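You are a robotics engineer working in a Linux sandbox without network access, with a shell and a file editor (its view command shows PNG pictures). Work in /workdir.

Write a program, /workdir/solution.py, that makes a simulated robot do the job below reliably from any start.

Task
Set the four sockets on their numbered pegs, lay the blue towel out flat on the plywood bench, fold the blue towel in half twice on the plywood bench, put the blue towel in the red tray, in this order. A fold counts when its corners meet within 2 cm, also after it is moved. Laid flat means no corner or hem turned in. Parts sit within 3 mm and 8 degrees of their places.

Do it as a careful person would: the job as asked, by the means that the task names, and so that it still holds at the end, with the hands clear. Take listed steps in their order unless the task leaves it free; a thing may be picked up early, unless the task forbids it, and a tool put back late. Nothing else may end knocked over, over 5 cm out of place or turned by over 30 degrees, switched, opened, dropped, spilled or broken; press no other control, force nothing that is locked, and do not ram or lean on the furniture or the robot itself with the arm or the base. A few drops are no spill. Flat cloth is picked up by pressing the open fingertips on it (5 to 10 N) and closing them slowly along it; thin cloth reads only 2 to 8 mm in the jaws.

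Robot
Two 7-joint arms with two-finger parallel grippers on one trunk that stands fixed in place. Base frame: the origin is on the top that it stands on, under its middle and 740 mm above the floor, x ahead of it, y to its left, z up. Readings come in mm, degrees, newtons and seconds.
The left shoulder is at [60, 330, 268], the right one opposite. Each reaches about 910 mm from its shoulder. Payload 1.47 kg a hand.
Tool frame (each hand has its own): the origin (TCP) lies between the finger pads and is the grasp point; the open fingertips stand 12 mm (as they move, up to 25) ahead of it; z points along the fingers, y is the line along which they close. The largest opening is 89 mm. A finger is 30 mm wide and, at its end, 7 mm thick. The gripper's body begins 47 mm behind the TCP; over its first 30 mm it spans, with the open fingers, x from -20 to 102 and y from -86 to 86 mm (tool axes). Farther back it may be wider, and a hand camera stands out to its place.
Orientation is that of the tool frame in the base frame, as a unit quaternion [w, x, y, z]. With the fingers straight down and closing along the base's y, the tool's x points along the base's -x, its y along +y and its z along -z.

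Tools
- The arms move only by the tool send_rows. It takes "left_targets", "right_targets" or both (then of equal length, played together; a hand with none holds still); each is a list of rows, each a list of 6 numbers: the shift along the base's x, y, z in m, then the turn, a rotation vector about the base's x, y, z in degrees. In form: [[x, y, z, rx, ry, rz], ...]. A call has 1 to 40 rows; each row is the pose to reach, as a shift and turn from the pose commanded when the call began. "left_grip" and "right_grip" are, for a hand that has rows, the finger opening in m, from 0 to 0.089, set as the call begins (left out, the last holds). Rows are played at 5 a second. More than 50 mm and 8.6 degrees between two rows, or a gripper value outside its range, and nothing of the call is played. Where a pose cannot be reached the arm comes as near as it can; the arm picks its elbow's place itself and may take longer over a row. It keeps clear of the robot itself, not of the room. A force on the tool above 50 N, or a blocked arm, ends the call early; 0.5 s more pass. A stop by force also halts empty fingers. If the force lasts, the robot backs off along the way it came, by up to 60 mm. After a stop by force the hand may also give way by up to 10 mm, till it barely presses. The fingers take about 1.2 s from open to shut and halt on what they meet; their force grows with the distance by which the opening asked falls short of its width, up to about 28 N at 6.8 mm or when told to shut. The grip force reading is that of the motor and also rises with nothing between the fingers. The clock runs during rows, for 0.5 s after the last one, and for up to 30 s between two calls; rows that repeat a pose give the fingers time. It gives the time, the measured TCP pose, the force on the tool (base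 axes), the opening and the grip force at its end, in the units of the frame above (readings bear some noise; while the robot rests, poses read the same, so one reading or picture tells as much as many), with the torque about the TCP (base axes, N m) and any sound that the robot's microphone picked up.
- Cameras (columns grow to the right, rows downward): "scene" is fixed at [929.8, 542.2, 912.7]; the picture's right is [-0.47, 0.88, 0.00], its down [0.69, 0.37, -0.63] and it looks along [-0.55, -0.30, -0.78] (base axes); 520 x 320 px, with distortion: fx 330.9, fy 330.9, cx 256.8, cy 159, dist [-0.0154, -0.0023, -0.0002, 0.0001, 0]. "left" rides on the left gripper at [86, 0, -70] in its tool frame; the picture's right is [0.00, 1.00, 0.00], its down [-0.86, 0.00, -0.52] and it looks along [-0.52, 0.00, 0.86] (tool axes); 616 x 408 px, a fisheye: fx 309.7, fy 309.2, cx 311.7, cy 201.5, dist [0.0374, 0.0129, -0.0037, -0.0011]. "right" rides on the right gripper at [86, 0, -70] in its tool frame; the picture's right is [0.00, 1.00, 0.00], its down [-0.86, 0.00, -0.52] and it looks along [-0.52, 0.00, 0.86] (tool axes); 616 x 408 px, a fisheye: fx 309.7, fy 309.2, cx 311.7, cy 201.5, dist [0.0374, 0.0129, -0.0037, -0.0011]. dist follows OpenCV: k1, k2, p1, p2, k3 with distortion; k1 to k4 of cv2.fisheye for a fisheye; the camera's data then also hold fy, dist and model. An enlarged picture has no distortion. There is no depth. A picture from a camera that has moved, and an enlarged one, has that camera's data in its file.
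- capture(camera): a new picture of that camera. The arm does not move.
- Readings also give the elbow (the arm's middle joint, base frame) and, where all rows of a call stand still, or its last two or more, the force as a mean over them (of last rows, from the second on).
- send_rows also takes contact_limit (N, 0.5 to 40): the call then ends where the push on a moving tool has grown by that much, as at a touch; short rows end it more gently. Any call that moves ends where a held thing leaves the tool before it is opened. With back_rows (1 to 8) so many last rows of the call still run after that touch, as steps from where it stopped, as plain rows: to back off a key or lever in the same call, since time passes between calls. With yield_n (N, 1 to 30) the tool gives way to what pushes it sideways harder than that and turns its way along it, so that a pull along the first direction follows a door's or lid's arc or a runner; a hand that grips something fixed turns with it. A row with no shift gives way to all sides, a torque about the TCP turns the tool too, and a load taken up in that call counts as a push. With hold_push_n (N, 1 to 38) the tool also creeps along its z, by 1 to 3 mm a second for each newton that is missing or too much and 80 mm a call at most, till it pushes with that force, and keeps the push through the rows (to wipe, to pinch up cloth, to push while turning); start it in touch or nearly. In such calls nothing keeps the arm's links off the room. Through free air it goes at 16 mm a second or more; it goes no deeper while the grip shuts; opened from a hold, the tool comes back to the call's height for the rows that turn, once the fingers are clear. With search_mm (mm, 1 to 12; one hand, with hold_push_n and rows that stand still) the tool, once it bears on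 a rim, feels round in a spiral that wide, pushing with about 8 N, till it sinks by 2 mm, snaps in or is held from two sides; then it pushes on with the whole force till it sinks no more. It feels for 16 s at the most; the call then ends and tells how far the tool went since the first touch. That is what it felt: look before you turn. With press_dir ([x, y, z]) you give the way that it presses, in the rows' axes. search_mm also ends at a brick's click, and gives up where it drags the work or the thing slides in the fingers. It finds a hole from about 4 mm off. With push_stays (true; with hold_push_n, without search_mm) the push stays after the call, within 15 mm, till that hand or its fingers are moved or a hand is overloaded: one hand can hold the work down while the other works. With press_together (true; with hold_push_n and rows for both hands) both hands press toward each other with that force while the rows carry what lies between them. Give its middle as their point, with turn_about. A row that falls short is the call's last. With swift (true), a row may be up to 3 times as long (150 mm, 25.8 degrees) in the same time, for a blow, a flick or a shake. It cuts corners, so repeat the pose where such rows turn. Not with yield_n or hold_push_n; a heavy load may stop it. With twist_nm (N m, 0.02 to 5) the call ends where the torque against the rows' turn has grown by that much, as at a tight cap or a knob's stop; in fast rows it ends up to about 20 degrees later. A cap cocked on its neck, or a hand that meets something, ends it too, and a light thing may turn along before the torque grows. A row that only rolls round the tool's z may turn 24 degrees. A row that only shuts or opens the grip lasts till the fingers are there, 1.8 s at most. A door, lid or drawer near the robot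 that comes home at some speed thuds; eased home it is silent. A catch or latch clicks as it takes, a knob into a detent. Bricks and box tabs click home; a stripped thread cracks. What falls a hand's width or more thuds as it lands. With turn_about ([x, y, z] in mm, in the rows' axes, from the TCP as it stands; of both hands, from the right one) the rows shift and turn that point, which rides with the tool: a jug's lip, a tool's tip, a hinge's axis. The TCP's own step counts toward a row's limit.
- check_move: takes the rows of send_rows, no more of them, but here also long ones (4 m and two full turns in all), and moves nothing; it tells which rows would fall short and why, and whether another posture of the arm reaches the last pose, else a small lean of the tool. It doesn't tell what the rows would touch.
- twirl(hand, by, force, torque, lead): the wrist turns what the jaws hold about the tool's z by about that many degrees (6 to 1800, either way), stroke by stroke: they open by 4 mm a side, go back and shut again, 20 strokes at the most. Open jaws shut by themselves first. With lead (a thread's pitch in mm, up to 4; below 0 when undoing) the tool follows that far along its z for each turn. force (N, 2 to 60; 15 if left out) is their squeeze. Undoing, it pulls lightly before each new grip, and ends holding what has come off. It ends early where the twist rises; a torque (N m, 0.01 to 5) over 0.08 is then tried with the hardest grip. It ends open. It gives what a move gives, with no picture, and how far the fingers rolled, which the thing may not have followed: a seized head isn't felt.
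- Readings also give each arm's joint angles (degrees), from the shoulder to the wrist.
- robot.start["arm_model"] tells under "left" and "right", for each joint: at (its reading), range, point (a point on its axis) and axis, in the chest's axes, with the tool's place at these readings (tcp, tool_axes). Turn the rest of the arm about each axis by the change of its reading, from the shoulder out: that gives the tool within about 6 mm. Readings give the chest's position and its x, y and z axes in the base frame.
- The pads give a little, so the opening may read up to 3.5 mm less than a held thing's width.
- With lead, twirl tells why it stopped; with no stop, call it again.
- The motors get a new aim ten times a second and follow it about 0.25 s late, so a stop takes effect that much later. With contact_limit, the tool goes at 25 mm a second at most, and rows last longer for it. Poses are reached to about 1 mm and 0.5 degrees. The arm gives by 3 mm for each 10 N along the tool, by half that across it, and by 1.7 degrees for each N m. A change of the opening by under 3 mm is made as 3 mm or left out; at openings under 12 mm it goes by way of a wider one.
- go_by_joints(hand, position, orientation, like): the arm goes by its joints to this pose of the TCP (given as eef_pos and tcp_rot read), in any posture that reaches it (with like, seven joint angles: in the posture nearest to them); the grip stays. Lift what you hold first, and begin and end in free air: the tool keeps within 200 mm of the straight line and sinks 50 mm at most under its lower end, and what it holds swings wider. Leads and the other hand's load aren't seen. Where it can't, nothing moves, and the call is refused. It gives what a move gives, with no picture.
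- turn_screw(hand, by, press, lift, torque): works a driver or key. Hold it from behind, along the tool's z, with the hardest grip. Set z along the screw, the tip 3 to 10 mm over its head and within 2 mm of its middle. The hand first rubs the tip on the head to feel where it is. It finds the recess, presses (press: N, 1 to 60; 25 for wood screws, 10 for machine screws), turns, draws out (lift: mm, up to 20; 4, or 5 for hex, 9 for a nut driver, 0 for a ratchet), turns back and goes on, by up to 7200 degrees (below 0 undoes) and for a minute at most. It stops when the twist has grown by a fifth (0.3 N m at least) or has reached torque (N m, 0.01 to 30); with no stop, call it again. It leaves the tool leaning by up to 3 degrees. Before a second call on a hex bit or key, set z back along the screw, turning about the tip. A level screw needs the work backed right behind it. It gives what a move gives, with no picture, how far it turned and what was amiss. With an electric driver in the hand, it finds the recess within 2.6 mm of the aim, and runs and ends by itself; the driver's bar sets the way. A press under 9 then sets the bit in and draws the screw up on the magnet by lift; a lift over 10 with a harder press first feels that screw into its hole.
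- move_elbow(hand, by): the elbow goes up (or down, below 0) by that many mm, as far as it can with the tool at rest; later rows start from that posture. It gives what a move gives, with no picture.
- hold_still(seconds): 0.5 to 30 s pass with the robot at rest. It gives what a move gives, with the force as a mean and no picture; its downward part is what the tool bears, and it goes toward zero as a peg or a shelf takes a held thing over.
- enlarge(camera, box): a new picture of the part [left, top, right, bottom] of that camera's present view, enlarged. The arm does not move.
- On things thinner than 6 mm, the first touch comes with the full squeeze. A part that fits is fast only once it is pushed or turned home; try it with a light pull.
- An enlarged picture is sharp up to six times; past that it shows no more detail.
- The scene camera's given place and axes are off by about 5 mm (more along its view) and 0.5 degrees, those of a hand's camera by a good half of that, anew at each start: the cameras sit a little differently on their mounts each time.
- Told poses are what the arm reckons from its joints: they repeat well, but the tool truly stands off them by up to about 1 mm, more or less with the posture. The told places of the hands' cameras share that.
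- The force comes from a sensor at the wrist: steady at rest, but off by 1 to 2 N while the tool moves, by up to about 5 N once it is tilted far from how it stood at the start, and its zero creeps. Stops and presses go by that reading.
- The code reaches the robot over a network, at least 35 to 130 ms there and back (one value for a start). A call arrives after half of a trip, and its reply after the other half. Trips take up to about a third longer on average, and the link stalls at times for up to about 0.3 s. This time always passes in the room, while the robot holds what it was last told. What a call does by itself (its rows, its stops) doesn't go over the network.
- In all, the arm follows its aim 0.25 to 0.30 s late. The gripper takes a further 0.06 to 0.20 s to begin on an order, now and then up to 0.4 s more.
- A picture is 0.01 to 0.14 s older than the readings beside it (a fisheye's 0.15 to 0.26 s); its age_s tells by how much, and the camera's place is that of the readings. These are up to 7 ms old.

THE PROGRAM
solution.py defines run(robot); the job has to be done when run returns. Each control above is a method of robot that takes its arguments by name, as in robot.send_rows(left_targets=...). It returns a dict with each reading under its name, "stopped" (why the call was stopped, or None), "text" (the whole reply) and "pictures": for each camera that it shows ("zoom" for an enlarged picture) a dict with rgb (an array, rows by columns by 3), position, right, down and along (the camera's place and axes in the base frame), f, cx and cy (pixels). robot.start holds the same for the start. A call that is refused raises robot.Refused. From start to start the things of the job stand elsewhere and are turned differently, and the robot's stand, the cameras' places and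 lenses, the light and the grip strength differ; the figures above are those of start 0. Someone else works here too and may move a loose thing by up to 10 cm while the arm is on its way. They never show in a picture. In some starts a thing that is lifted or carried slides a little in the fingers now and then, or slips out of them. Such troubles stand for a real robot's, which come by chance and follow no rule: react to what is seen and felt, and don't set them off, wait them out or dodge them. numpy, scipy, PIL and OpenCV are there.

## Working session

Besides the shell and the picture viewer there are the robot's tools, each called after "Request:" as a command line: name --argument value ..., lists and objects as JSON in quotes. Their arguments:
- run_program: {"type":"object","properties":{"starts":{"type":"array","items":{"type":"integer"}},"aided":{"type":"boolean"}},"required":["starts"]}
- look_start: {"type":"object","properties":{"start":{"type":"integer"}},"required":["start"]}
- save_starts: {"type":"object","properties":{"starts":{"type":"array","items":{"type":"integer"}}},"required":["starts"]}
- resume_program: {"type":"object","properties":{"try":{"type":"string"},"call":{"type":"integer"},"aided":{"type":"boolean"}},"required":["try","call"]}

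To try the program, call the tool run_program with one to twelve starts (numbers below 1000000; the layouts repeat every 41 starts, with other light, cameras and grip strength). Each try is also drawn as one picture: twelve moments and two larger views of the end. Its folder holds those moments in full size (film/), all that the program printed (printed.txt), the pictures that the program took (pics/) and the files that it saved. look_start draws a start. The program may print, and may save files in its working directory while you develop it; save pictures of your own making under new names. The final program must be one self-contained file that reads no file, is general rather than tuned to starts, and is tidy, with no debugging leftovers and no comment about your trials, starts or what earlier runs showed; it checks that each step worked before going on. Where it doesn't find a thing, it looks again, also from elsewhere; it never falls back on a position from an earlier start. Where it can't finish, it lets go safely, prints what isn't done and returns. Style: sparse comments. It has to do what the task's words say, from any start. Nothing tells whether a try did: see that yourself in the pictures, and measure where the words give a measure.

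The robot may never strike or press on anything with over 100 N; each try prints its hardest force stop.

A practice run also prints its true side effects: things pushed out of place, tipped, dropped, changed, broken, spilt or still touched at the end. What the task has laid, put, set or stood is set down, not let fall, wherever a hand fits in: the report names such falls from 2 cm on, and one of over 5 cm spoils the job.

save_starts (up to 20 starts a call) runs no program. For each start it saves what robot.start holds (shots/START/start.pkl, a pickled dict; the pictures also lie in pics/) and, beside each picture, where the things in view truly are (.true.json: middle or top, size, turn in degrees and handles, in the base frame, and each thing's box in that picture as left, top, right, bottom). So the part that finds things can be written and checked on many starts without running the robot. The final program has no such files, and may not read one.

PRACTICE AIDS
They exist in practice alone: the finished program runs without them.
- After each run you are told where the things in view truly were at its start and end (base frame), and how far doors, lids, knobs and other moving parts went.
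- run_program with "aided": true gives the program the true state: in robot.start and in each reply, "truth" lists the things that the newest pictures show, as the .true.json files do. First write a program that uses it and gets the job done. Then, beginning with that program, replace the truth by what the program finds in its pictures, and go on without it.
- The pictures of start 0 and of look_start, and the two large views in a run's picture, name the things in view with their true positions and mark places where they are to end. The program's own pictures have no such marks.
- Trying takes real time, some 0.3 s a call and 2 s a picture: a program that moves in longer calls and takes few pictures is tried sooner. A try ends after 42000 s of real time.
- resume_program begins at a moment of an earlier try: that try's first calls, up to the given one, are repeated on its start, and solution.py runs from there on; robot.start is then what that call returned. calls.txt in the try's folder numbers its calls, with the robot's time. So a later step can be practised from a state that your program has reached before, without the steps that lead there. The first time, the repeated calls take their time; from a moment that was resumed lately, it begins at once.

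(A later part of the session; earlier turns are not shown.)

```bash
cd /workdir && cat src/towel.py
```

```text
HOVER, LOW, HIGH = 150.0, 280.0, 860.0
HELD = 1.25
# Turning a half over: angle, share of the way, height. Kept low, so that the fold only rolls on and no slack is left.
TURN = ((35, 0.05, 35), (70, 0.15, 60), (105, 0.32, 75), (135, 0.52, 72), (160, 0.75, 50), (180, 1, 12))
PINCH, PLUCK, SCOOP, BITE = 36.0, 50.0, 55.0, 42.0


def on_tips(xy, z, yaw, lean=(0.0, 0.0)):
    """The pose that has the shut fingertips at this place."""
    p = pose(xy, z, yaw, lean)
    p[:3] += swing(p[4:]).apply(24 * UP)
    return p


def on_lower_tip(xy, z, opening, yaw, lean):
    p = pose(xy, z, yaw, lean)
    rot = tool_rot(p)
    p[:3] += rot.apply([0, np.sign(rot.apply([0, 1, 0])[2]) * opening / 2, -fingertip(opening)])
    return p


def tips_of(p):
    return p[:3] - swing(p[4:]).apply(24 * UP)


def shifted(p, by):
    return p + np.r_[by, 0, 0, 0, 0]


def beside(point, yaw, lean, back):
    """Camera down, the fingers toward this point from where yaw heads."""
    return pose(point[:2] + back * toward(yaw), point[2], yaw, -lean * toward(yaw))


class Spot:
    """A place to take hold, the heading along which the jaws close there, and that in which the cloth runs off.

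    From a closer view, update tells where the place has got to."""

    def __init__(self, xy, closing, inward=0.0, update=None, opening=PINCH, corner=False):
        self.xy, self.closing, self.inward = xy, closing, inward
        self.update, self.opening, self.corner = update, opening, corner
        self.caught = corner and update is None

    @classmethod
    def on_hem(cls, sheet, hem, along):
        xy = hem.spot(along)
        return cls(xy, heading(hem.along), heading(hem.tip.inward), lambda seen: xy + sheet.slide(seen, xy))

    @classmethod
    def on_corner(cls, sheet, tip, inset=38, opening=PINCH):
        xy = tip.xy + inset * tip.inward
        return cls(xy, heading(tip.inward), heading(tip.inward), lambda seen: xy + sheet.slide(seen, xy), opening, True)

    @classmethod
    def on_side(cls, sheet, ends, near, inward, closing, inset, opening=PINCH):
        xy = sheet.nearest(near) + inset * inward
        return cls(xy, heading(inward) + closing, heading(inward), lambda seen: xy + sheet.slide(seen, xy, *ends), opening)

    @classmethod
    def anywhere(cls, xy, closing):
        def update(seen):
            if seen.depth(xy) < 8:
                raise Trouble("the towel does not lie as expected")
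            return xy

        return cls(xy, closing, closing, update, PLUCK)


class Landing:
    """Where the middle of a held line ends, its heading and its way of travel.

    The descent tells how far back and how high it goes till then; beyond is the room that the hands need after it."""

    def __init__(self, end, angle, n, descent, beyond=0):
        self.end, self.angle, self.n, self.descent, self.beyond = end, angle, n, descent, beyond

    def stations(self, span):
        return [(self.end - back * self.n, self.angle, span, z) for back, z in self.descent]


class Overhang(Landing):
    """The doubled towel, drawn in over the bench's edge so that no corner hooks under, till one pair of corners juts out.

    There a hand can take both layers by their faces. The other, the keeper, still holds that end of the fold."""

    def __init__(self, edge, inward, skew, keeper):
        n, hang = toward(heading(inward) - skew), LONG / 2 - 12
        self.edge, self.inward, self.skew, self.sense = edge, inward, skew, np.sign(skew)
        self.keeper, self.out = keeper, -self.sense * across(n)
        self.near = edge - (41 + abs(skew) / 6) * inward
        self.far = self.near - SHORT * self.out
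        start, angle = hang + 115, 90 + wrap(heading(self.out) + (-90 if keeper == "left" else 90))
        super().__init__((self.near + self.far) / 2 + (hang - 3) * n, angle, n,
                         [(start, hang + 22), (start, hang - 65), (160, 95), (65, 70), (0, 8)])
        self.holds = [self.end + s * (SHORT / 2 - 19) * self.out for s in (1, -1)]

    def stations(self, span):
        """It sets out less askew, so that all corners hang beyond the edge."""
        stations, turn = super().stations(span), 1.2 * (self.skew - 20 * self.sense)
        shift = span / 2 * (self.out - toward(heading(self.out) + turn))
        return [(middle + shift, angle + turn, span, z) for middle, angle, _, z in stations[:2]] + stations[2:]

    def keeping(self, yaw, tilt):
        """The keeper's way when this half is turned over."""
        a, b = self.holds
        return [on_tips(a + share * (b - a), z, yaw - self.sense * angle, -tilt * toward(angle)[1] * self.n) for angle, share, z in TURN]

    def taking(self, arms):
        """For each way of the other hand: cost, place of its lower fingertip, poses that bring it there, way over."""
        for lean, slant, camera in itertools.product((58, 45), (10, -10, 30), (0, 180)):
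            yaw = arms.easy_yaw(other(self.keeper), self.near, heading(self.n) + camera)
            attitudes = [(yaw + self.sense * (angle - 90) * (1 - slant / 90),
                          lean * toward(heading(self.n) + self.sense * slant * toward(angle)[1])) for angle, *_ in ((0,), *TURN)]
            tip, low = self.near + 23 * self.n - 19 * self.out, 13 - 88 * toward(lean)[1]
            p = on_lower_tip(tip, low, 88, *attitudes[0])
            points = p[:3] + tool_rot(p).apply(hand_points(88))
            clear = max(-3, ((points[points[:, 2] < 6, :2] - self.edge) @ self.inward).max() + 4)
            if clear < 14:
                # The finger rises outward, along the arc of the drooping corners.
                under = [on_lower_tip(tip - back * self.inward, z, 88, *attitudes[0])
                         for back, z in ((50, 70), (50, low), (clear, low), (clear, -45), (clear + 10, -15), (clear + 8, 9), (0, 9))]
                way = self.far + 23 * self.n + 25 * self.out - tip
                over = [on_tips(tip + share * way, z, *attitude) for (_, share, z), attitude in zip(TURN, attitudes[1:])]
                yield (58 - lean) / 8 + abs(slant - 10) / 15 + (clear + 3) / 2, tip, under, over


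class ClothHands:
    """Pinching, hanging and laying, with the choice of where."""

    def __init__(self, worker):
        self.worker, self.arms, self.eyes, self.bench = worker, worker.arms, worker.eyes, worker.bench
        self.holding = {}
        self.spoilt = []

    def map_room(self, tray):
        def inside(mask):
            return (ndimage.distance_transform_edt(mask) - ndimage.distance_transform_edt(~mask)) * bench.grid.step

        bench = self.bench
        xy = bench.grid.points()[..., :2]
        bench.relief = np.maximum(WALL_TOP * ndimage.binary_dilation(bench.wall), RIM_TOP * (abs(tray.gap(xy) + 2) < 9))
        free = ~bench.wall & (tray.gap(xy) > 0) & (bench.rail.gap(xy) > 0) & (np.linalg.norm(xy, axis=2) > 55)
        for hand in HANDS:
            free &= np.linalg.norm(xy - self.arms.shoulder[hand][:2], axis=2) > 68
        self.room, self.clear = inside(free & bench.top), inside(free)
        cells = xy[::4, ::4][self.room[::4, ::4] > 10]
        self.cells = cells[self.awkward("left", cells) + self.awkward("right", cells) < 40]
        self.centre = self.cells[np.argmin(self.cramped(self.cells, 250) / 20 + self.awkward_pair(
            self.cells + [0, 230], self.cells - [0, 230]))]
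        self.spot = self.cells[np.argmin(self.cramped(self.cells, 220) + (((self.cells - [300, 0]) / 14) ** 2).sum(1))]

    def cramped(self, xy, margin):
        return (np.maximum(0, margin - self.bench.lookup(self.room, xy)) / 10) ** 2

    def hemmed_in(self, xy, margin):
        """As cramped, but beyond the bench's edge there is room."""
        return (np.maximum(0, margin - self.bench.lookup(self.clear, xy)) / 10) ** 2

    def awkward(self, hand, xy):
        """A quick guess at the strain of working at these places."""
        own, apart = (np.linalg.norm(xy - self.arms.shoulder[h][:2], axis=-1) for h in (hand, other(hand)))
        return ((np.maximum(0, 300 - own) / 45) ** 2 + (np.maximum(0, own - 540) / 55) ** 2
                + (np.maximum(0, 300 - apart) / 30) ** 2 + (np.maximum(0, 130 - xy[..., 0]) / 30) ** 2)

    def awkward_pair(self, a, b):
        sine = (a - b)[..., 1] / np.linalg.norm(a - b, axis=-1)
        return np.minimum(self.awkward("left", a) + self.awkward("right", b) + 2 * (1 - sine) ** 4,
                          self.awkward("left", b) + self.awkward("right", a) + 2 * (1 + sine) ** 4)

    def aloft(self, hand, xy, z, yaw):
        """The fingertips at this place, as nearly down as the arm's length allows."""
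        out = self.arms.outward(hand, xy)
        sense = 1 if self.arms.stretch(hand, on_tips(xy, z, yaw)) > 400 else -1
        for lean in range(0, 64, 3):
            p = on_tips(xy, max(z, 7 + lean / 4), yaw, sense * lean * out)
            if 190 < self.arms.stretch(hand, p) < 610:
                break
        return p

    def toil(self, hand, p, opening=PINCH):
        """The strain of a pose; without bound where the hand would touch something other than the bench."""
        points = p[:3] + tool_rot(p).apply(hand_points(opening))
        height = self.bench.height(points[:, :2], margin=6, cloth=0)
        return math.inf if ((height > 0) & (points[:, 2] < height + 5)).any() else self.arms.strain(hand, p)

    def worst(self, hand, poses):
        return max(self.toil(hand, p) for p in poses)

    def pinches(self, hand, spot, stroke=0):
        """Cost and pose of each way for this hand to take hold there, or to stroke this far outward."""
        options = []
        for turn, pitch in itertools.product((0, -180, 180), (0, -12, -24, 12, 24)):
            yaw = self.arms.easy_yaw(hand, spot.xy, spot.closing + 90, 180) + turn
            p = on_tips(spot.xy + np.sign(pitch) * 8 * toward(yaw), abs(pitch) / 4, yaw, pitch * toward(yaw))
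            cost = max(self.toil(hand, shifted(p, -out * toward(spot.inward)), spot.opening) for out in {0, stroke})
            cost += abs(pitch) / (4 if spot.opening == SCOOP else 15) + 5 * sum(dist(p, old) < 14 for old in self.spoilt)
            options.append((cost, p))
        return cheapest(options)

    def singles(self, hands, spot, cost=0.0, stroke=0):
        return [(cost + more, {hand: (p, spot)}) for hand in hands for more, p in self.pinches(hand, spot, stroke)]

    def pairings(self, left, right):
        crossing = 2 * (1 - unit(left.xy - right.xy)[1]) ** 4
        for (cost, p), (more, q) in itertools.product(self.pinches("left", left), self.pinches("right", right)):
            gap = min(hand_gap(p, q), hand_gap(on_tips(left.xy, 0, p[3]), on_tips(right.xy, 0, q[3])))
            if gap > 16 and crossing < 8.5:
                yield cost + more + crossing + (max(0, 45 - gap) / 16) ** 2, {"left": (p, left), "right": (q, right)}

    def hover(self, p):
        return raised(p, HOVER - p[2])

    def approach(self, grips):
        """Brings the hands, one after the other, over their pinches if the way down is open."""
        arms = self.arms
        for order in itertools.permutations(grips):
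            ways = {hand: [arms.aim[hand]] for hand in grips}
            for hand in order:
                for p in arms.way(hand, self.hover(grips[hand][0]), TRAVEL):
                    for h in grips:
                        ways[h].append(p if h == hand else ways[h][-1])
            if arms.possible({h: ways[h] + [grips[h][0]] for h in grips}):
                for hand in order:
                    p, spot = grips[hand]
                    arms.move(hand, *arms.way(hand, self.hover(p), TRAVEL), grip=spot.opening)
                return True
        return False

    def reach(self, options):
        """Approaches the cheapest option that works; each is a cost and, hand by hand, a pose and its spot."""
        for (_, grips), afresh in itertools.product(cheapest(options, 12), (False, True)):
            for hand in HANDS:
                if hand not in self.holding and (afresh or hand not in grips or self.arms.astray(hand)):
                    self.worker.park(hand)
            if self.approach(grips):
                return grips
        raise Trouble("the towel is out of reach")

    def glance(self, hand):
        return Sheet(self.bench, [self.eyes.look(hand)], self.arms.aim[hand], half=300, step=1.0)

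    def take(self, options):
        """Both hands look before either touches, and they close together, so that neither pulls the other's place away."""
        grips, poses = self.reach(options), {}
        self.spoilt += [p for p, _ in grips.values()]
        for hand, (p, spot) in grips.items():
            poses[hand] = shifted(p, spot.update(self.glance(hand)) - spot.xy)
        self.arms.follow({hand: [self.hover(p), raised(p, 30)] for hand, p in poses.items()})
        for hand, (_, spot) in grips.items():
            self.holding[hand] = spot
            if spot.opening == SCOOP:
                self.sweep(hand, poses.pop(hand), spot, (46, 38, 29, 21, 13, 7), 4.3)
                self.clamp([hand])
            elif spot.opening == PLUCK and self.pluck(hand, poses[hand]):
                del poses[hand]
        self.pinch(poses)
        if min(map(self.arms.width, grips)) < HELD:
            raise Trouble("the pinch is empty")
        del self.spoilt[-len(grips):]
        return grips

    def touch(self, hand, p):
        halt = self.arms.attempt({hand: [raised(p, -5)]}, contact_limit=4)
        if not halt or "reach" in halt:
            raise Trouble("the fingers met nothing")

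    def pluck(self, hand, p):
        """Takes a fold that stands up. Tells whether there was one."""
        self.arms.move(hand, raised(p, 22))
        self.arms.grip(hand, 0)
        return self.arms.width(hand) > HELD

    def pinch(self, poses):
        arms = self.arms
        for wider, press in ((0, 7), (8, 10)):
            if not poses:
                break
            for hand, p in poses.items():
                opening = self.holding[hand].opening + wider
                arms.move(hand, raised(p, 16), grip=opening)
                self.touch(hand, p)
            for width, rows in ((opening, 3), (6, 2)):
                arms.grip(list(poses), width, rows=rows, hold_push_n=press, press_dir=[0, 0, -1])
            self.clamp(poses)
            poses = {hand: p for hand, p in poses.items() if arms.width(hand) < HELD}

    def clamp(self, hands):
        """Eases the press, under which the jaws may leave out their last step with its squeeze."""
        self.arms.send({hand: [raised(self.arms.aim[hand], 1.8)] for hand in hands}, {hand: 0 for hand in hands})

    def sweep(self, hand, p, spot, openings, thick):
        """The inner finger pins cloth this thick while the outer one, on the bench, sweeps it up or out."""
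        arms, tips, inward = self.arms, tips_of(p), toward(spot.inward)

        def stance(opening, z):
            slope = thick / max(opening, 24)
            xy = tips[:2] + (SCOOP / 2 - opening) * inward
            return on_lower_tip(xy, tips[2] + z + 7 * slope, opening, p[3], p[4:] + math.degrees(slope) * inward)

        arms.move(hand, stance(SCOOP, 18))
        self.touch(hand, stance(SCOOP, 0))
        z = arms.aim[hand][2] - stance(SCOOP, 2)[2]
        for opening in (SCOOP, *openings):
            arms.send({hand: [stance(opening, z)]}, {hand: opening})

    def flatten(self, spot):
        """Draws out a ridge that lies between the fingers."""
        (hand, (p, _)), = self.reach(self.singles(HANDS, spot, stroke=24)).items()
        self.sweep(hand, shifted(p, spot.update(self.glance(hand)) - spot.xy), spot, (63, 71, 78, 85), 0.1)
        self.arms.attempt({hand: [shifted(self.arms.aim[hand], -8 * toward(spot.inward))]})
        self.arms.withdraw(hand, 80)

    def line(self):
        """Middle, heading and length of the line from the right fingertips to the left."""
        a, b = (tips_of(self.arms.aim[hand])[:2] for hand in HANDS)
        return (a + b) / 2, 90 + wrap(heading(a - b) - 90), dist(a, b)

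    def abreast(self, stations, turns):
        """Way points of both hands; a station is a line's middle, heading, length and height."""
        return {hand: [self.aloft(hand, middle + self.worker.side(hand) * span / 2 * toward(angle), z, angle + turns[hand])
                       for middle, angle, span, z in stations] for hand in HANDS}

    def turns(self):
        return {hand: self.arms.aim[hand][3] - self.line()[1] for hand in HANDS}

    def hoist(self, z, longest):
        """Lifts what both hands hold and pulls it taut."""
        arms, turns = self.arms, self.turns()
        middle, angle, span = self.line()
        for share in (0, 0.3, 0.6, 1):
            stations = [(middle + share * u ** 2 * (self.centre - middle), angle, span - 4, u * z) for u in (1 / 3, 2 / 3, 1)]
            taut = self.abreast([(stations[-1][0], angle, longest, z)], turns)
            ways = self.abreast(stations, turns)
            if arms.possible({hand: ways[hand] + taut[hand] for hand in HANDS}):
                break
        else:
            raise Trouble("the towel cannot be lifted there")
        arms.follow(ways, speed=130)
        self.tauten(longest)

    def tauten(self, longest):
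        arms, (middle, angle, _) = self.arms, self.line()
        taut = self.abreast([(middle, angle, longest, tips_of(arms.aim["left"])[2])], self.turns())

        def tension():
            return (arms.force("right") - arms.force("left"))[:2] @ toward(angle) / 2

        slack = tension()
        for _ in range(4):
            if not arms.attempt(taut, contact_limit=2.2) or tension() > slack + 1.3:
                break
        self.check_hold()
        return self.line()[2]

    def check_hold(self):
        if min(self.arms.width(hand) for hand in self.holding) < 1:
            raise Trouble("the towel slipped")

    def descent(self, hang, drag, last=7):
        """How far short of its end and how high the held edge goes while a hanging sheet is laid."""
        taut = [(hang * u ** 2 + drag * (0.6 * u ** 3 + 0.4 * u), hang * u) for u in (0.85, 0.65, 0.45, 0.25)]
        return [(hang + drag + 45, hang + 22), *taut, (0, last)]

    def lay_places(self, shape, full_drag, sides, onward, last):
        """Where to lay a hanging sheet; shape is its outline along and behind the held line."""
        cover = np.linspace(np.linspace(shape[0], shape[1], 5), np.linspace(shape[3], shape[2], 5), 6).reshape(-1, 2)
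        hang, span = cover[:, 1].max(), self.line()[2]
        for angle, side, drag in itertools.product(range(0, 181, 10), sides, (full_drag, 5)):
            e = toward(angle)
            n = side * across(e)

            def place(s, t):
                return self.cells + s * e - t * n

            cost = np.max([self.cramped(place(s, t), 40) + self.hemmed_in(place(s, t + drag), 10) / 3 for s, t in cover], 0)
            cost[cost > 40] = math.inf
            for back, weight in ((0, 1), (hang + drag + 45, 0.15)):
                cost += weight * (self.awkward("left", place(span / 2, back)) + self.awkward("right", place(-span / 2, back)))
            cost += 2 * (1 - e[1]) ** 4 + onward(place) + (full_drag - drag) / 20
            for _ in range(2):
                best = int(np.argmin(cost))
                yield cost[best], Landing(self.cells[best], angle, n, self.descent(hang, drag, last), 35)
                cost = cost + 99 * (np.linalg.norm(self.cells - self.cells[best], axis=1) < 35)

    def lay(self, places):
        """Draws what hangs between the hands down on the bench, at the cheapest of these landings that works."""
        arms, turns = self.arms, self.turns()
        middle, angle, span = self.line()
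        options = []
        for cost, place in cheapest(places, 50):
            down = place.stations(span - 3)
            over = [(middle + s * (down[0][0] - middle), angle + s * (down[0][1] - angle), *down[0][2:]) for s in (0.25, 0.5, 0.75, 1)]
            over, down = self.abreast(over, turns), self.abreast(down, turns)
            cost += sum(self.worst(hand, way + [shifted(way[-1], place.beyond * place.n)]) for hand, way in down.items())
            options.append((cost + abs(place.angle - angle) / 60, place, over, down))
        for _, place, over, down in cheapest(options):
            if arms.possible({hand: [*over[hand], shifted(way[0], -20 * place.n), *way] for hand, way in down.items()}):
                arms.follow(over, speed=140)
                arms.wait(0.5)
                self.check_hold()
                arms.follow(down, speed=110)
                return place
        raise Trouble("there is no room for the towel")

    def release(self, hands):
        hands = list(hands)
        for hand in hands:
            del self.holding[hand]
        self.arms.grip(hands, 30)
        self.arms.attempt({hand: [raised(self.arms.aim[hand], 100)] for hand in hands})

    def unpinch(self, n):
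        """Lands the two held corners tip outward, draws them taut and opens the pinches while pressing."""
        arms, line = self.arms, toward(self.line()[1])

        def moved(*steps):
            return {hand: [raised(shifted(arms.aim[hand], out * self.worker.side(hand) * line + on * n), up)
                           for out, on, up in steps] for hand in HANDS}

        arms.follow(moved((-10, -3, -13), (-17, -5, -21), (-3, 13, -21)), speed=60)
        for hand in HANDS:
            arms.attempt({hand: [raised(arms.aim[hand], -12)]}, contact_limit=4)
        self.holding = {}
        arms.send(moved(*[(0, 0, -2.4)] * 4), {hand: 40 for hand in HANDS})
        arms.attempt(moved((14, 14, 0)), speed=60)
        arms.attempt(moved((0, 0, 100)))

    def turn_over(self, place):
        """Takes the jutting corners from below and above, and with both hands turns their half over onto the other."""
        arms, keeper, hand = self.arms, place.keeper, other(place.keeper)
        options = cheapest((cost + self.worst(hand, under + over), tip, under, over) for cost, tip, under, over in place.taking(arms))
        for (_, tip, under, over), tilt in itertools.product(options, (35, 15, 0)):
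            keeping = place.keeping(arms.aim[keeper][3], tilt)
            if arms.possible({hand: under + over, keeper: [arms.aim[keeper]] * len(under) + keeping}):
                break
        else:
            raise Trouble("the corners are out of reach")
        arms.move(hand, *under[:2], grip=88)
        arms.move(hand, *under[2:], contact_limit=6)
        for opening in (62, 40, 20, 0):
            arms.send({hand: [on_lower_tip(tip, 9, opening, under[0][3], under[0][4:])]}, {hand: opening})
        if arms.width(hand) < HELD:
            arms.move(hand, under[0], grip=88)
            raise Trouble("the corners were missed")
        self.holding[hand] = Spot(tip, 0)
        arms.follow({hand: over, keeper: keeping}, speed=100)
        self.check_hold()
        del self.holding[hand]
        p = on_lower_tip(tips_of(over[-1]), 20, 24, over[-1][3], over[-1][4:])
        arms.send({hand: [p]}, {hand: 24})
        p = raised(shifted(p, -45 * unit(p[4:])), 20)
        arms.move(hand, p, speed=60)
        arms.move(hand, raised(p, 100))
        self.release([keeper])

    def pat_down(self, hand, places):
        """Lets go of a scooped edge and presses it flat."""
        arms, p = self.arms, self.arms.aim[hand]
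        del self.holding[hand]
        arms.grip(hand, 40)
        arms.move(hand, raised(p, 40))
        for by in places:
            arms.move(hand, raised(shifted(p, by), 32), grip=12)
            arms.attempt({hand: [raised(arms.aim[hand], -45)]}, contact_limit=6)
            arms.move(hand, raised(arms.aim[hand], 50))

    def dangle(self, hand, z=HIGH, turn=0):
        """Lets the towel hang from level fingers, high over the open bench."""
        way = turn - 80 * self.worker.side(hand)
        return on_tips(self.spot, z, way, 95 * toward(way))

    def find_tail(self, hand, tip):
        """Goes round the hanging towel's lower end, camera down. Gives nothing if that is out of view."""
        arms, views = self.arms, []
        yaws = self.worker.side(hand) * np.array([97, 67, 37]) - np.clip(tip[1], -40, 40) / 5
        for yaw in yaws[::1 if abs(arms.aim[hand][3]) > 55 else -1]:
            arms.attempt({hand: [beside(tip - 28 * UP, yaw, 60, 160)]}, grips={hand: OPEN})
            sights = low_points(self.eyes.look(hand), tip[:2])
            if sights:
                views.append(sights)
                tail = Tail(views, tip)
                tip = np.clip(tail.tip, at(self.spot - 130, LOW), at(self.spot + 130, LOW + 170))
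            elif not views:
                break
        return tail if len(views) > 1 and dist(tail.tip, tip) < 1 else None

    def close_on(self, hand, tail, opening):
        """Comes up from below, the pads as nearly along the corner's plane as may be. Tells whether it holds."""
        arms, options = self.arms, []
        for yaw in self.worker.side(hand) * np.arange(20, 101, 5):
            way = [beside(tail.hold - 45 * UP, yaw, 85, 130), beside(tail.hold - 45 * UP, yaw, 108, 60), beside(tail.hold, yaw, 108, 5)]
            askew = abs(wrap(yaw - tail.plane, 180))
            if askew < 33 and dist(beside(tail.hold, yaw, 0, 377)[:2], arms.shoulder[hand][:2]) > 250:
                options.append((askew ** 2 + (abs(yaw) - 55) ** 2 / 5, way))
        for _, way in cheapest(options):
            if arms.possible({hand: way}):
                arms.move(hand, *way[:2], grip=opening)
                arms.move(hand, way[2], speed=90)
                arms.grip(hand, 0)
                if arms.width(hand) > HELD:
                    self.holding[hand] = Spot(tail.hold, 0, corner=True)
                    return True
                arms.move(hand, way[0], grip=OPEN)
                break
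        return False

    def catch(self, hand, opening):
        """Hangs the towel up and takes its lowest corner flat between the other hand's pads, which leaves no crease."""
        arms, free = self.arms, other(hand)
        heights = itertools.cycle((HIGH, 760, 660) if self.holding[hand].corner else (670, 590, 760, HIGH))
        z, turns, tip = next(heights), [0], at(self.spot, LOW + 50)
        if arms.astray(free) or dist(arms.aim[free][:2], self.spot) < 150 or arms.aim[free][2] < 280:
            self.worker.park(free)
        if arms.aim[hand][2] < 200:
            arms.move(hand, arms.here(hand, z=200))
        for _ in range(9):
            if len(turns) > 1 or dist(arms.aim[hand], self.dangle(hand, z, turns[0])) > 1:
                arms.move(hand, *(self.dangle(hand, z, turn) for turn in turns), speed=200)
                arms.wait(1)
            self.check_hold()
            tail, turn = self.find_tail(free, tip), turns[-1]
            if not tail:
                z, turns, tip = next(heights), [turn], at(self.spot, LOW + 50)
                arms.attempt({free: [beside(tip, 60 * self.worker.side(free), 60, 220)]})
            elif tail.doubt < 3.5 and self.close_on(free, tail, opening):
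                return
            else:
                askew = 55 * self.worker.side(free) - tail.plane
                more = min((t - turn for t in range(-45, 46, 5) if abs(t - turn) > 18), key=lambda t: abs(wrap(askew - t, 180)))
                turns = np.linspace(turn, turn + more, 5)
                tip = at(self.spot, 0) + Rotation.from_euler("z", more, degrees=True).apply(tail.tip - at(self.spot, 0))
        raise Trouble("no corner was caught")

    def level(self, upper):
        """Brings both holds side by side, fingers down, by turning the line between them. Tells how long that was."""
        arms, lower, side = self.arms, other(upper), self.worker.side(upper)
        length = dist(arms.aim[upper][:3], arms.aim[lower][:3])
        radius = max(85, 0.4 * length)
        half = radius * toward(90 * side)
        arms.follow({upper: [pose(self.spot + 0.8 * half, 340 + radius, 0, 45 * toward(-50 * side)), pose(self.spot + half, 340, 90 * side)],
                     lower: [beside(at(self.spot - 0.7 * half, 340), -75 * side, 55, 0), pose(self.spot - half, 340, -90 * side)]}, speed=200)
        self.check_hold()
        return length

    def keep_one(self):
        """After a mishap: lets go with all but one hand that is worth going on with, and names it."""
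        arms = self.arms
        aloft = [hand for hand, spot in self.holding.items() if arms.width(hand) > 1 and (arms.pos(hand)[2] > 90 or spot.caught)]
        for hand in [hand for hand in self.holding if hand not in aloft[:1]]:
            self.release([hand])
        return aloft[0] if aloft else None

    def let_go(self):
        """Puts down whatever is still held, in the open."""
        arms, hand = self.arms, self.keep_one()
        if hand and arms.pos(hand)[2] > 90:
            way = unit(self.centre - arms.shoulder[other(hand)][:2])
            arms.attempt({hand: [self.aloft(hand, self.centre + t * way, z, arms.azimuth(hand, self.centre))
                                 for t, z in ((-60, 520), (70, 40))]}, speed=200)
        if hand:
            self.release([hand])
        for hand in HANDS:
            arms.withdraw(hand, HOVER)
```

Request:
resume_program --try "111_start3" --call 329 --aided true

```text
start 3: the program crashed; ended at 490 s after 16 calls; force stops 0; side effects: none; picture: runs/112_start3/film.png
truly, at the start (base frame, mm): thirteen millimetre socket middle [334.0, -87.0, 19.0], turned -30.0 degrees; seventeen millimetre socket middle [231.0, 64.0, 19.0], turned 93.0 degrees; nineteen millimetre socket middle [351.0, 40.0, 19.0], turned 35.0 degrees; twenty-four millimetre socket middle [140.0, -26.0, 19.0], turned 165.0 degrees; blue towel middle [390.0, 137.0, 18.0], its own corners [[348.0, 77.0, 3.0], [497.0, 156.0, 1.0], [451.0, 201.0, 21.0], [238.0, 85.0, 1.0]], 24% lying open; plywood bench top [318.0, 247.0, 0.0], turned 45.0 degrees; red tray top [616.0, 393.0, 4.0], turned 26.0 degrees; red tray middle [616.0, 393.0, 15.0], turned 26.0 degrees
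truly, at the end (base frame, mm): thirteen millimetre socket middle [189.0, -191.0, 31.0], turned -46.0 degrees; seventeen millimetre socket middle [151.0, -154.0, 31.0], turned 135.0 degrees; nineteen millimetre socket middle [114.0, -117.0, 31.0], turned 45.0 degrees; twenty-four millimetre socket middle [77.0, -81.0, 31.0], turned 136.0 degrees; blue towel middle [474.0, 47.0, 4.0], its own corners [[489.0, -76.0, 4.0], [500.0, -70.0, 6.0], [501.0, -83.0, -5.0], [509.0, -76.0, 0.0]], 26% lying open; plywood bench top [318.0, 247.0, 0.0], turned 45.0 degrees; red tray top [616.0, 393.0, 4.0], turned 26.0 degrees; red tray middle [616.0, 393.0, 15.0], turned 26.0 degrees
Traceback (most recent call last):
  File "solution.py", line 2614, in run
    A.move(h, raised(A.aim[h], 150)); rel(A, "up"); raw(A, h, 200, at(A.aim[h], 0))
    ~~~~~~^^^^^^^^^^^^^^^^^^^^^^^^^^
  File "solution.py", line 428, in move
    self.follow({hand: list(way)}, grips=None if grip is None else {hand: grip}, **options)
    ~~~~~~~~~~~^^^^^^^^^^^^^^^^^^^^^^^^^^^^^^^^^^^^^^^^^^^^^^^^^^^^^^^^^^^^^^^^^^^^^^^^^^^^
  File "solution.py", line 425, in follow
    raise Trouble("a move was cut short: " + halt)
<run_path>.Trouble: a move was cut short: stopped in row 3 (right hand): the held thing left the tool; the commanded pose is now the measured one
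```

```bash
cd /workdir && cat src/base.py src/arms.py
```

```text
import contextlib
import copy
import itertools
import math

import cv2
import numpy as np
from scipy import ndimage, optimize, spatial
from scipy.spatial.transform import Rotation

HANDS = ("left", "right")
OPEN = 89.0
UPPER_ARM, FOREARM = 298.0, 351.0
UP = np.array([0.0, 0.0, 1.0])


class Trouble(Exception):
    pass


def other(hand):
    return "right" if hand == "left" else "left"


def wrap(angle, period=360.0):
    return (angle + period / 2) % period - period / 2


def unit(v):
    v = np.asarray(v, float)
    return v / max(np.linalg.norm(v), 1e-9)


def heading(v):
    return math.degrees(math.atan2(v[1], v[0]))


def toward(angle):
    return np.array([math.cos(math.radians(angle)), math.sin(math.radians(angle))])


def at(xy, z):
    return np.array([xy[0], xy[1], z], float)


def dist(a, b):
    return float(np.linalg.norm(np.asarray(a, float) - np.asarray(b, float)))


def across(v):
    return np.array([-v[1], v[0]])


def cheapest(options, most=None):
    """Those whose cost, which comes first in each, is finite, in its order."""
    return sorted((option for option in options if option[0] < math.inf), key=lambda option: option[0])[:most]


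def pose(xy, z, yaw, lean=(0.0, 0.0)):
    """Position, heading of the camera side, and the level direction (degrees long) in which the fingers swing."""
    return np.array([xy[0], xy[1], z, yaw, lean[0], lean[1]], float)


def swing(lean):
    return Rotation.from_rotvec([lean[1], -lean[0], 0.0], degrees=True)


def tool_rot(p):
    return swing(p[4:]) * Rotation.from_euler("ZX", [p[3], 180.0], degrees=True)


def pose_of(pos, rot, near_yaw):
    fingers = rot.apply(UP)
    lean = unit(fingers[:2]) * math.degrees(math.acos(np.clip(-fingers[2], -1, 1)))
    yaw = heading((swing(lean).inv() * rot).apply([1, 0, 0]))
    return pose(pos, pos[2], near_yaw + wrap(yaw - near_yaw), lean)


def pitched(xy, z, yaw, pitch):
    return pose(xy, z, yaw, pitch * toward(yaw))


def raised(p, by):
    return p + [0, 0, by, 0, 0, 0]


class Picture:
    def __init__(self, data):
        self.data = data
        self.rgb = np.ascontiguousarray(data["rgb"]).astype(np.uint8)
        self.pos = np.array(data["position"], float)
        self.axes = np.array([data["right"], data["down"], data["along"]], float)
        self.f = np.array([data["f"], data.get("fy", data["f"])], float)
        self.c = np.array([data["cx"], data["cy"]], float)
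        self.model = data.get("model")
        self.k = np.array(data.get("dist", np.zeros(5)), float)
        self.h, self.w = self.rgb.shape[:2]

    def project(self, points):
        q = (np.asarray(points, float) - self.pos) @ self.axes.T
        k = self.k
        if self.model == "fisheye":
            r = np.maximum(np.hypot(q[..., 0], q[..., 1]), 1e-9)
            t = np.arctan2(r, q[..., 2])
            t2 = t * t
            bent = t * (1 + t2 * (k[0] + t2 * (k[1] + t2 * (k[2] + t2 * k[3]))))
            uv = q[..., :2] * (np.where(t < 1.4, bent, 9.0) / r)[..., None]
        else:
            uv = q[..., :2] / np.maximum(q[..., 2:], 1e-3)
            r2 = np.minimum((uv ** 2).sum(-1, keepdims=True), 2.0)
            uv = uv * (1 + r2 * (k[0] + r2 * k[1]))
        return uv * self.f + self.c

    def rays(self, pixels):
        uv = (np.asarray(pixels, float) - self.c) / self.f
        bent = np.maximum(np.linalg.norm(uv, axis=-1, keepdims=True), 1e-9)
        k, t = self.k, bent
        for _ in range(8):
            t2 = t * t
            if self.model == "fisheye":
                t = bent / (1 + t2 * (k[0] + t2 * (k[1] + t2 * (k[2] + t2 * k[3]))))
            else:
                t = bent / (1 + t2 * (k[0] + t2 * k[1]))
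        if self.model != "fisheye":
            t = np.arctan(t)
        return np.concatenate([uv / bent * np.sin(t), np.cos(t)], -1) @ self.axes

    def on_plane(self, pixels, z):
        d = self.rays(pixels)
        return self.pos + d * ((z - self.pos[2]) / np.minimum(d[..., 2:], -1e-3))

    def shows(self, points, margin=0):
        uv = self.project(points)
        return ((uv >= margin) & (uv <= np.array([self.w, self.h]) - 1 - margin)).all(-1)

    def sample(self, points, image):
        uv = self.project(points).astype(np.float32)
        return cv2.remap(image, uv[..., 0], uv[..., 1], cv2.INTER_LINEAR)

    def placed(self, pos, axes):
        twin = copy.copy(self)
        twin.pos, twin.axes = pos, axes
        return twin

    def nudged(self, error):
        """Corrected by a shift along the camera's own axes and a roll."""
        turn = Rotation.from_rotvec(error[3] * self.axes[2], degrees=True)
        return self.placed(self.pos + error[:3] @ self.axes, turn.apply(self.axes))


class Grid:
    """A raster on the bench: columns along x, rows along y."""

    def __init__(self, centre, half, step):
        self.step = step
        self.shape = tuple(int(2 * h / step) + 1 for h in np.broadcast_to(half, 2)[::-1])
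        self.origin = np.asarray(centre[:2], float) - (np.array(self.shape[::-1]) - 1) * step / 2

    def points(self, z=0.0):
        v, u = np.indices(self.shape)
        return np.dstack([self.origin[0] + u * self.step, self.origin[1] + v * self.step, np.full(self.shape, z)])

    def xy(self, cells):
        return self.origin + np.asarray(cells, float) * self.step

    def cells(self, xy):
        return (np.asarray(xy, float)[..., :2] - self.origin) / self.step

    def lookup(self, raster, xy):
        cells = np.clip(np.rint(self.cells(xy)).astype(int), 0, np.array(self.shape[::-1]) - 1)
        return raster[cells[..., 1], cells[..., 0]]
def fingertip(opening):
    return 25 - 13 * (opening / OPEN) ** 2.6


def hand_points(opening):
    """The hand's outside, in tool axes."""
    steps = ((0, 0), (7, 0), (7, 9), (13, 19), (13, 32), (23, 42), (38, 58))
    fingers = [(x, side * (opening / 2 + out), fingertip(opening) - back)
               for x in np.linspace(-15, 15, 5) for out, back in steps for side in (1, -1)]
    blocks = (((-20, 20), (-45, -15, 15, 45), (-47,)), ((-38, 38), (-45, -15, 15, 45), (-70, -100, -150, -210)),
              ((-72,), (-25, 0, 25), (-85, -105, -125)), ((55, 75, 102), (-18, 0, 18), (-52, -85)))
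    return np.array(fingers + [p for block in blocks for p in itertools.product(*block)], float)


def hand_gap(a, b):
    if dist(a[:3], b[:3]) > 480:
        return math.inf
    return spatial.distance.cdist(*(p[:3] + tool_rot(p).apply(hand_points(40)) for p in (a, b))).min()


def turn_rate(a, b):
    """By how much the tool would turn from a to b at its highest rate on the way."""
    rots = [tool_rot(p) for p in np.linspace(a, b, 13)]
    return 12 * math.degrees(max((r * s.inv()).magnitude() for r, s in zip(rots, rots[1:])))


class Arms:
    """Both arms in absolute terms. Yaw is not wrapped, so that it follows the last joint."""

    def __init__(self, robot):
        self.robot = robot
        self.now = {}
        self.aim = {}
        self.moving = False
        self.note(robot.start)
        model = robot.start["arm_model"]
        self.shoulder = {h: np.array(model[h]["point"][0]) + robot.start["chest position"] for h in HANDS}
        for hand in HANDS:
            sign = -np.sign(model[hand]["axis"][0][2])
            self.aim[hand] = pose(self.pos(hand), 0, self.azimuth(hand, self.pos(hand)) + sign * self.joints(hand)[6])
            self.settle(hand)

    def note(self, reply):
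        self.now.update({k: v for k, v in reply.items() if k != "pictures"})
        return reply

    def pos(self, hand):
        return np.array(self.now[hand + "_eef_pos"], float)

    def rot(self, hand):
        w, x, y, z = self.now[hand + "_tcp_rot"]
        return Rotation.from_quat([x, y, z, w])

    def force(self, hand):
        return np.array(self.now[hand + "_wrist_force"], float)

    def width(self, hand):
        return float(self.now[hand + "_grip_width"])

    def joints(self, hand):
        return np.array(self.now[hand + "_joint angles"], float)

    def outward(self, hand, xy):
        return unit(np.asarray(xy[:2]) - self.shoulder[hand][:2])

    def azimuth(self, hand, xy):
        return heading(self.outward(hand, xy))

    def radius(self, hand, xy):
        return dist(xy[:2], self.shoulder[hand][:2])

    def wrist(self, hand, p):
        """Where the wrist comes to stand, from the shoulder."""
        return p[:3] + swing(p[4:]).apply(at(-76 * self.outward(hand, p), 247)) - self.shoulder[hand]

    def stretch(self, hand, p):
        wrist = self.wrist(hand, p)
        if wrist[2] < 0 and math.hypot(*wrist[:2]) < 300:
            wrist[2] = 0
        return float(np.linalg.norm(wrist))

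    def twist(self, hand, p):
        """About how far the last joint stands from its middle, with the elbow up."""
        wrist, plain = self.wrist(hand, p), p[3] - self.azimuth(hand, p)
        span = np.linalg.norm(wrist)
        dip = math.acos(min(1, (span ** 2 + FOREARM ** 2 - UPPER_ARM ** 2) / (2 * FOREARM * span))) - math.asin(wrist[2] / span)
        forearm = at(math.cos(dip) * unit(wrist[:2]), -math.sin(dip))
        return abs(plain + wrap(heading(tool_rot(p).apply(forearm, inverse=True)) - plain))

    def strain(self, hand, p):
        """How awkward a pose is for the arm."""
        twist, stretch = self.twist(hand, p), self.stretch(hand, p)
        apart = min(self.radius(other(hand), p[:3] + swing(p[4:]).apply(UP * back)) for back in (80, 247))
        if twist > 205 or not 130 < stretch < 665 or apart < 228 or abs(heading(self.wrist(hand, p))) > 135:
            return math.inf
        excess = ((twist - 150) / 8, (190 - stretch) / 25, (stretch - 570) / 40, (280 - apart) / 30)
        return (twist / 100) ** 2 + sum(max(0, e) ** 2 for e in excess) + math.hypot(*p[4:]) / 30

    def reaching(self, hand, xy, z, yaw=None):
        """Fingers as nearly down as the arm's length allows."""
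        yaw = self.aim[hand][3] if yaw is None else yaw
        out = self.outward(hand, xy)
        sense = 1 if self.stretch(hand, pose(xy, z, yaw)) > 400 else -1
        for lean in range(0, 64, 3):
            p = pose(xy, z, yaw, sense * lean * out)
            if 190 < self.stretch(hand, p) < 620:
                break
        return p

    def settle(self, hand):
        """Take the measured pose as the commanded one."""
        self.aim[hand] = pose_of(self.pos(hand), self.rot(hand), self.aim[hand][3])

    def easy_yaw(self, hand, xy, yaw, period=360.0):
        """The equivalent of yaw that keeps the last joint nearest its middle."""
        middle = self.azimuth(hand, xy)
        return middle + wrap(yaw - middle, period)

    def here(self, hand, xy=None, z=None, yaw=None, lean=None):
        now = self.aim[hand]
        return pose(now if xy is None else xy, now[2] if z is None else z,
                    now[3] if yaw is None else yaw, now[4:] if lean is None else lean)

    def rows(self, hand, poses):
        """Past half a turn the rotation vector grows on instead of flipping."""
        start, turn, rows = self.aim[hand], np.zeros(3), []
        for p in poses:
            short = (tool_rot(p) * tool_rot(start).inv()).as_rotvec(degrees=True)
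            turn = min(short, short - 360 * unit(short), key=lambda v: dist(v, turn))
            rows.append(np.r_[(p[:3] - start[:3]) / 1000, turn].tolist())
        return rows

    def send(self, tracks, grips=None, **options):
        """One call; tracks maps a hand to its poses, row by row. Tells whether it was cut short."""
        for hand, poses in tracks.items():
            options[hand + "_targets"] = self.rows(hand, poses)
        for hand, opening in (grips or {}).items():
            options[hand + "_grip"] = float(np.clip(opening, 0, OPEN)) / 1000
        try:
            reply = self.note(self.robot.send_rows(**options))
        except self.robot.Refused as refusal:
            raise Trouble("a move was refused") from refusal
        self.moving = True
        halt = reply["stopped"] or next((key for key in reply if "out of reach" in key), None)
        for hand, poses in tracks.items():
            self.aim[hand] = np.array(poses[-1], float)
            if halt or "hold_push_n" in options:
                self.settle(hand)
        return halt

    def tracks(self, ways, speed):
        """Rows through the way points of each hand, leg by leg in step."""
        here = {h: self.aim[h] for h in ways}
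        tracks = {h: [] for h in ways}
        for leg in range(len(next(iter(ways.values())))):
            count = 0
            for h in ways:
                step = ways[h][leg] - here[h]
                sinking = step[2] < 0 and ways[h][leg][2] < 130
                count = max(count, math.ceil(np.linalg.norm(step[:3]) / min(speed / 5, 48) - 0.01),
                            math.ceil(-step[2] / 18 - 0.01) * sinking,
                            math.ceil(turn_rate(here[h], ways[h][leg]) / 8.3 - 0.01))
            for h in ways:
                tracks[h] += list(np.linspace(here[h], ways[h][leg], count + 1)[1:])
                here[h] = ways[h][leg]
        return {h: t or [ways[h][-1]] for h, t in tracks.items()}

    def way(self, hand, goal, z, start=None):
        """Up to height z, round the arm's own foot, and down."""
        start = self.aim[hand] if start is None else start
        a, b = raised(start, max(0, z - start[2])), raised(goal, max(0, z - goal[2]))
        points, first, last = [a], self.azimuth(hand, a), self.azimuth(hand, b)
        nearest = min(self.radius(hand, p) for p in np.linspace(a, b, 11))
        if nearest < 220 and abs(last - first) > 30:
            for share in np.linspace(0, 1, 2 + int(abs(last - first) / 30))[1:-1]:
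                radius = max(230, (1 - share) * self.radius(hand, a) + share * self.radius(hand, b))
                xy = self.shoulder[hand][:2] + radius * toward(first + share * (last - first))
                points.append(np.r_[xy, (a + share * (b - a))[2:]])
        return points + [b, goal]

    def withdraw(self, hand, z):
        """Up to height z; where that is barred, back along the fingers or away from the robot."""
        for _ in range(4):
            p = self.aim[hand]
            if p[2] > z - 3 or not self.attempt({hand: [self.here(hand, z=z)]}):
                return
            p = self.aim[hand]
            for way in (swing(p[4:]).apply(UP), at(unit(p[:2]), 1), at(self.outward(hand, p), 1),
                        at(self.outward(other(hand), p), 0.3)):
                steps = [p + np.r_[d * way, 0, 0, 0] for d in (10, 20, 30)]
                if self.possible({hand: steps}) and not self.attempt({hand: steps[-1:]}):
                    break

    def astray(self, hand):
        """Whether the upper arm has rolled so far that rows may soon lead nowhere."""
        return abs(self.joints(hand)[2]) > 65

    def unwind(self, hand, goal, like):
        self.withdraw(hand, 220)
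        x, y, z, w = tool_rot(goal).as_quat()
        try:
            self.note(self.robot.go_by_joints(hand=hand, position=goal[:3].tolist(), orientation=[w, x, y, z], like=like))
        except self.robot.Refused:
            return
        self.aim[hand], self.moving = goal, True
        self.settle(hand)

    def clashes(self, tracks):
        """Whether these rows bring one hand against the other."""
        least = min(12, hand_gap(*self.aim.values()) - 2)
        return any(hand_gap(*row) < least for row in zip(*(tracks.get(h, itertools.repeat(self.aim[h])) for h in HANDS)))

    def possible(self, ways):
        if self.clashes(self.tracks(ways, 240)):
            return False
        here = {h: self.aim[h] for h in ways}
        tracks = {h: [] for h in ways}
        for leg in zip(*ways.values()):
            if all(np.allclose(p, here[h]) for h, p in zip(ways, leg)):
                continue
            count = 1 + int(max(np.abs(p - here[h])[3:].sum() for h, p in zip(ways, leg)) / 60)
            for h, p in zip(ways, leg):
                tracks[h] += list(np.linspace(here[h], p, count + 1)[1:])
                here[h] = p
        if not any(tracks.values()):
            return True
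        picks = np.unique(np.linspace(0, max(map(len, tracks.values())) - 1, 40).round().astype(int))
        try:
            reply = self.robot.check_move(**{h + "_targets": self.rows(h, np.array(t)[picks]) for h, t in tracks.items()})
        except self.robot.Refused:
            return False
        return not any("fall short" in key for key in reply)

    def attempt(self, ways, speed=240.0, grips=None, **options):
        tracks = self.tracks(ways, speed)
        if self.clashes(tracks):
            return "the hands would touch"
        while True:
            total = len(next(iter(tracks.values())))
            count = 1
            while count < min(40, total) and all(
                    np.abs(t[count][3:] - self.aim[h][3:]).sum() < 170 for h, t in tracks.items()):
                count += 1
            halt = self.send({h: t[:count] for h, t in tracks.items()}, grips, **options)
            if halt or count == total:
                return halt
            tracks, grips = {h: t[count:] for h, t in tracks.items()}, None

    def follow(self, ways, **options):
        halt = self.attempt(ways, **options)
        if halt:
            raise Trouble("a move was cut short: " + halt)

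    def move(self, hand, *way, grip=None, **options):
        self.follow({hand: list(way)}, grips=None if grip is None else {hand: grip}, **options)

    def grip(self, hands, opening, rows=1, **options):
        hands = [hands] if isinstance(hands, str) else hands
        self.send({h: [self.aim[h]] * rows for h in hands}, {h: opening for h in hands}, **options)

    def wait(self, seconds):
        self.note(self.robot.hold_still(seconds=seconds))
        self.moving = False
```

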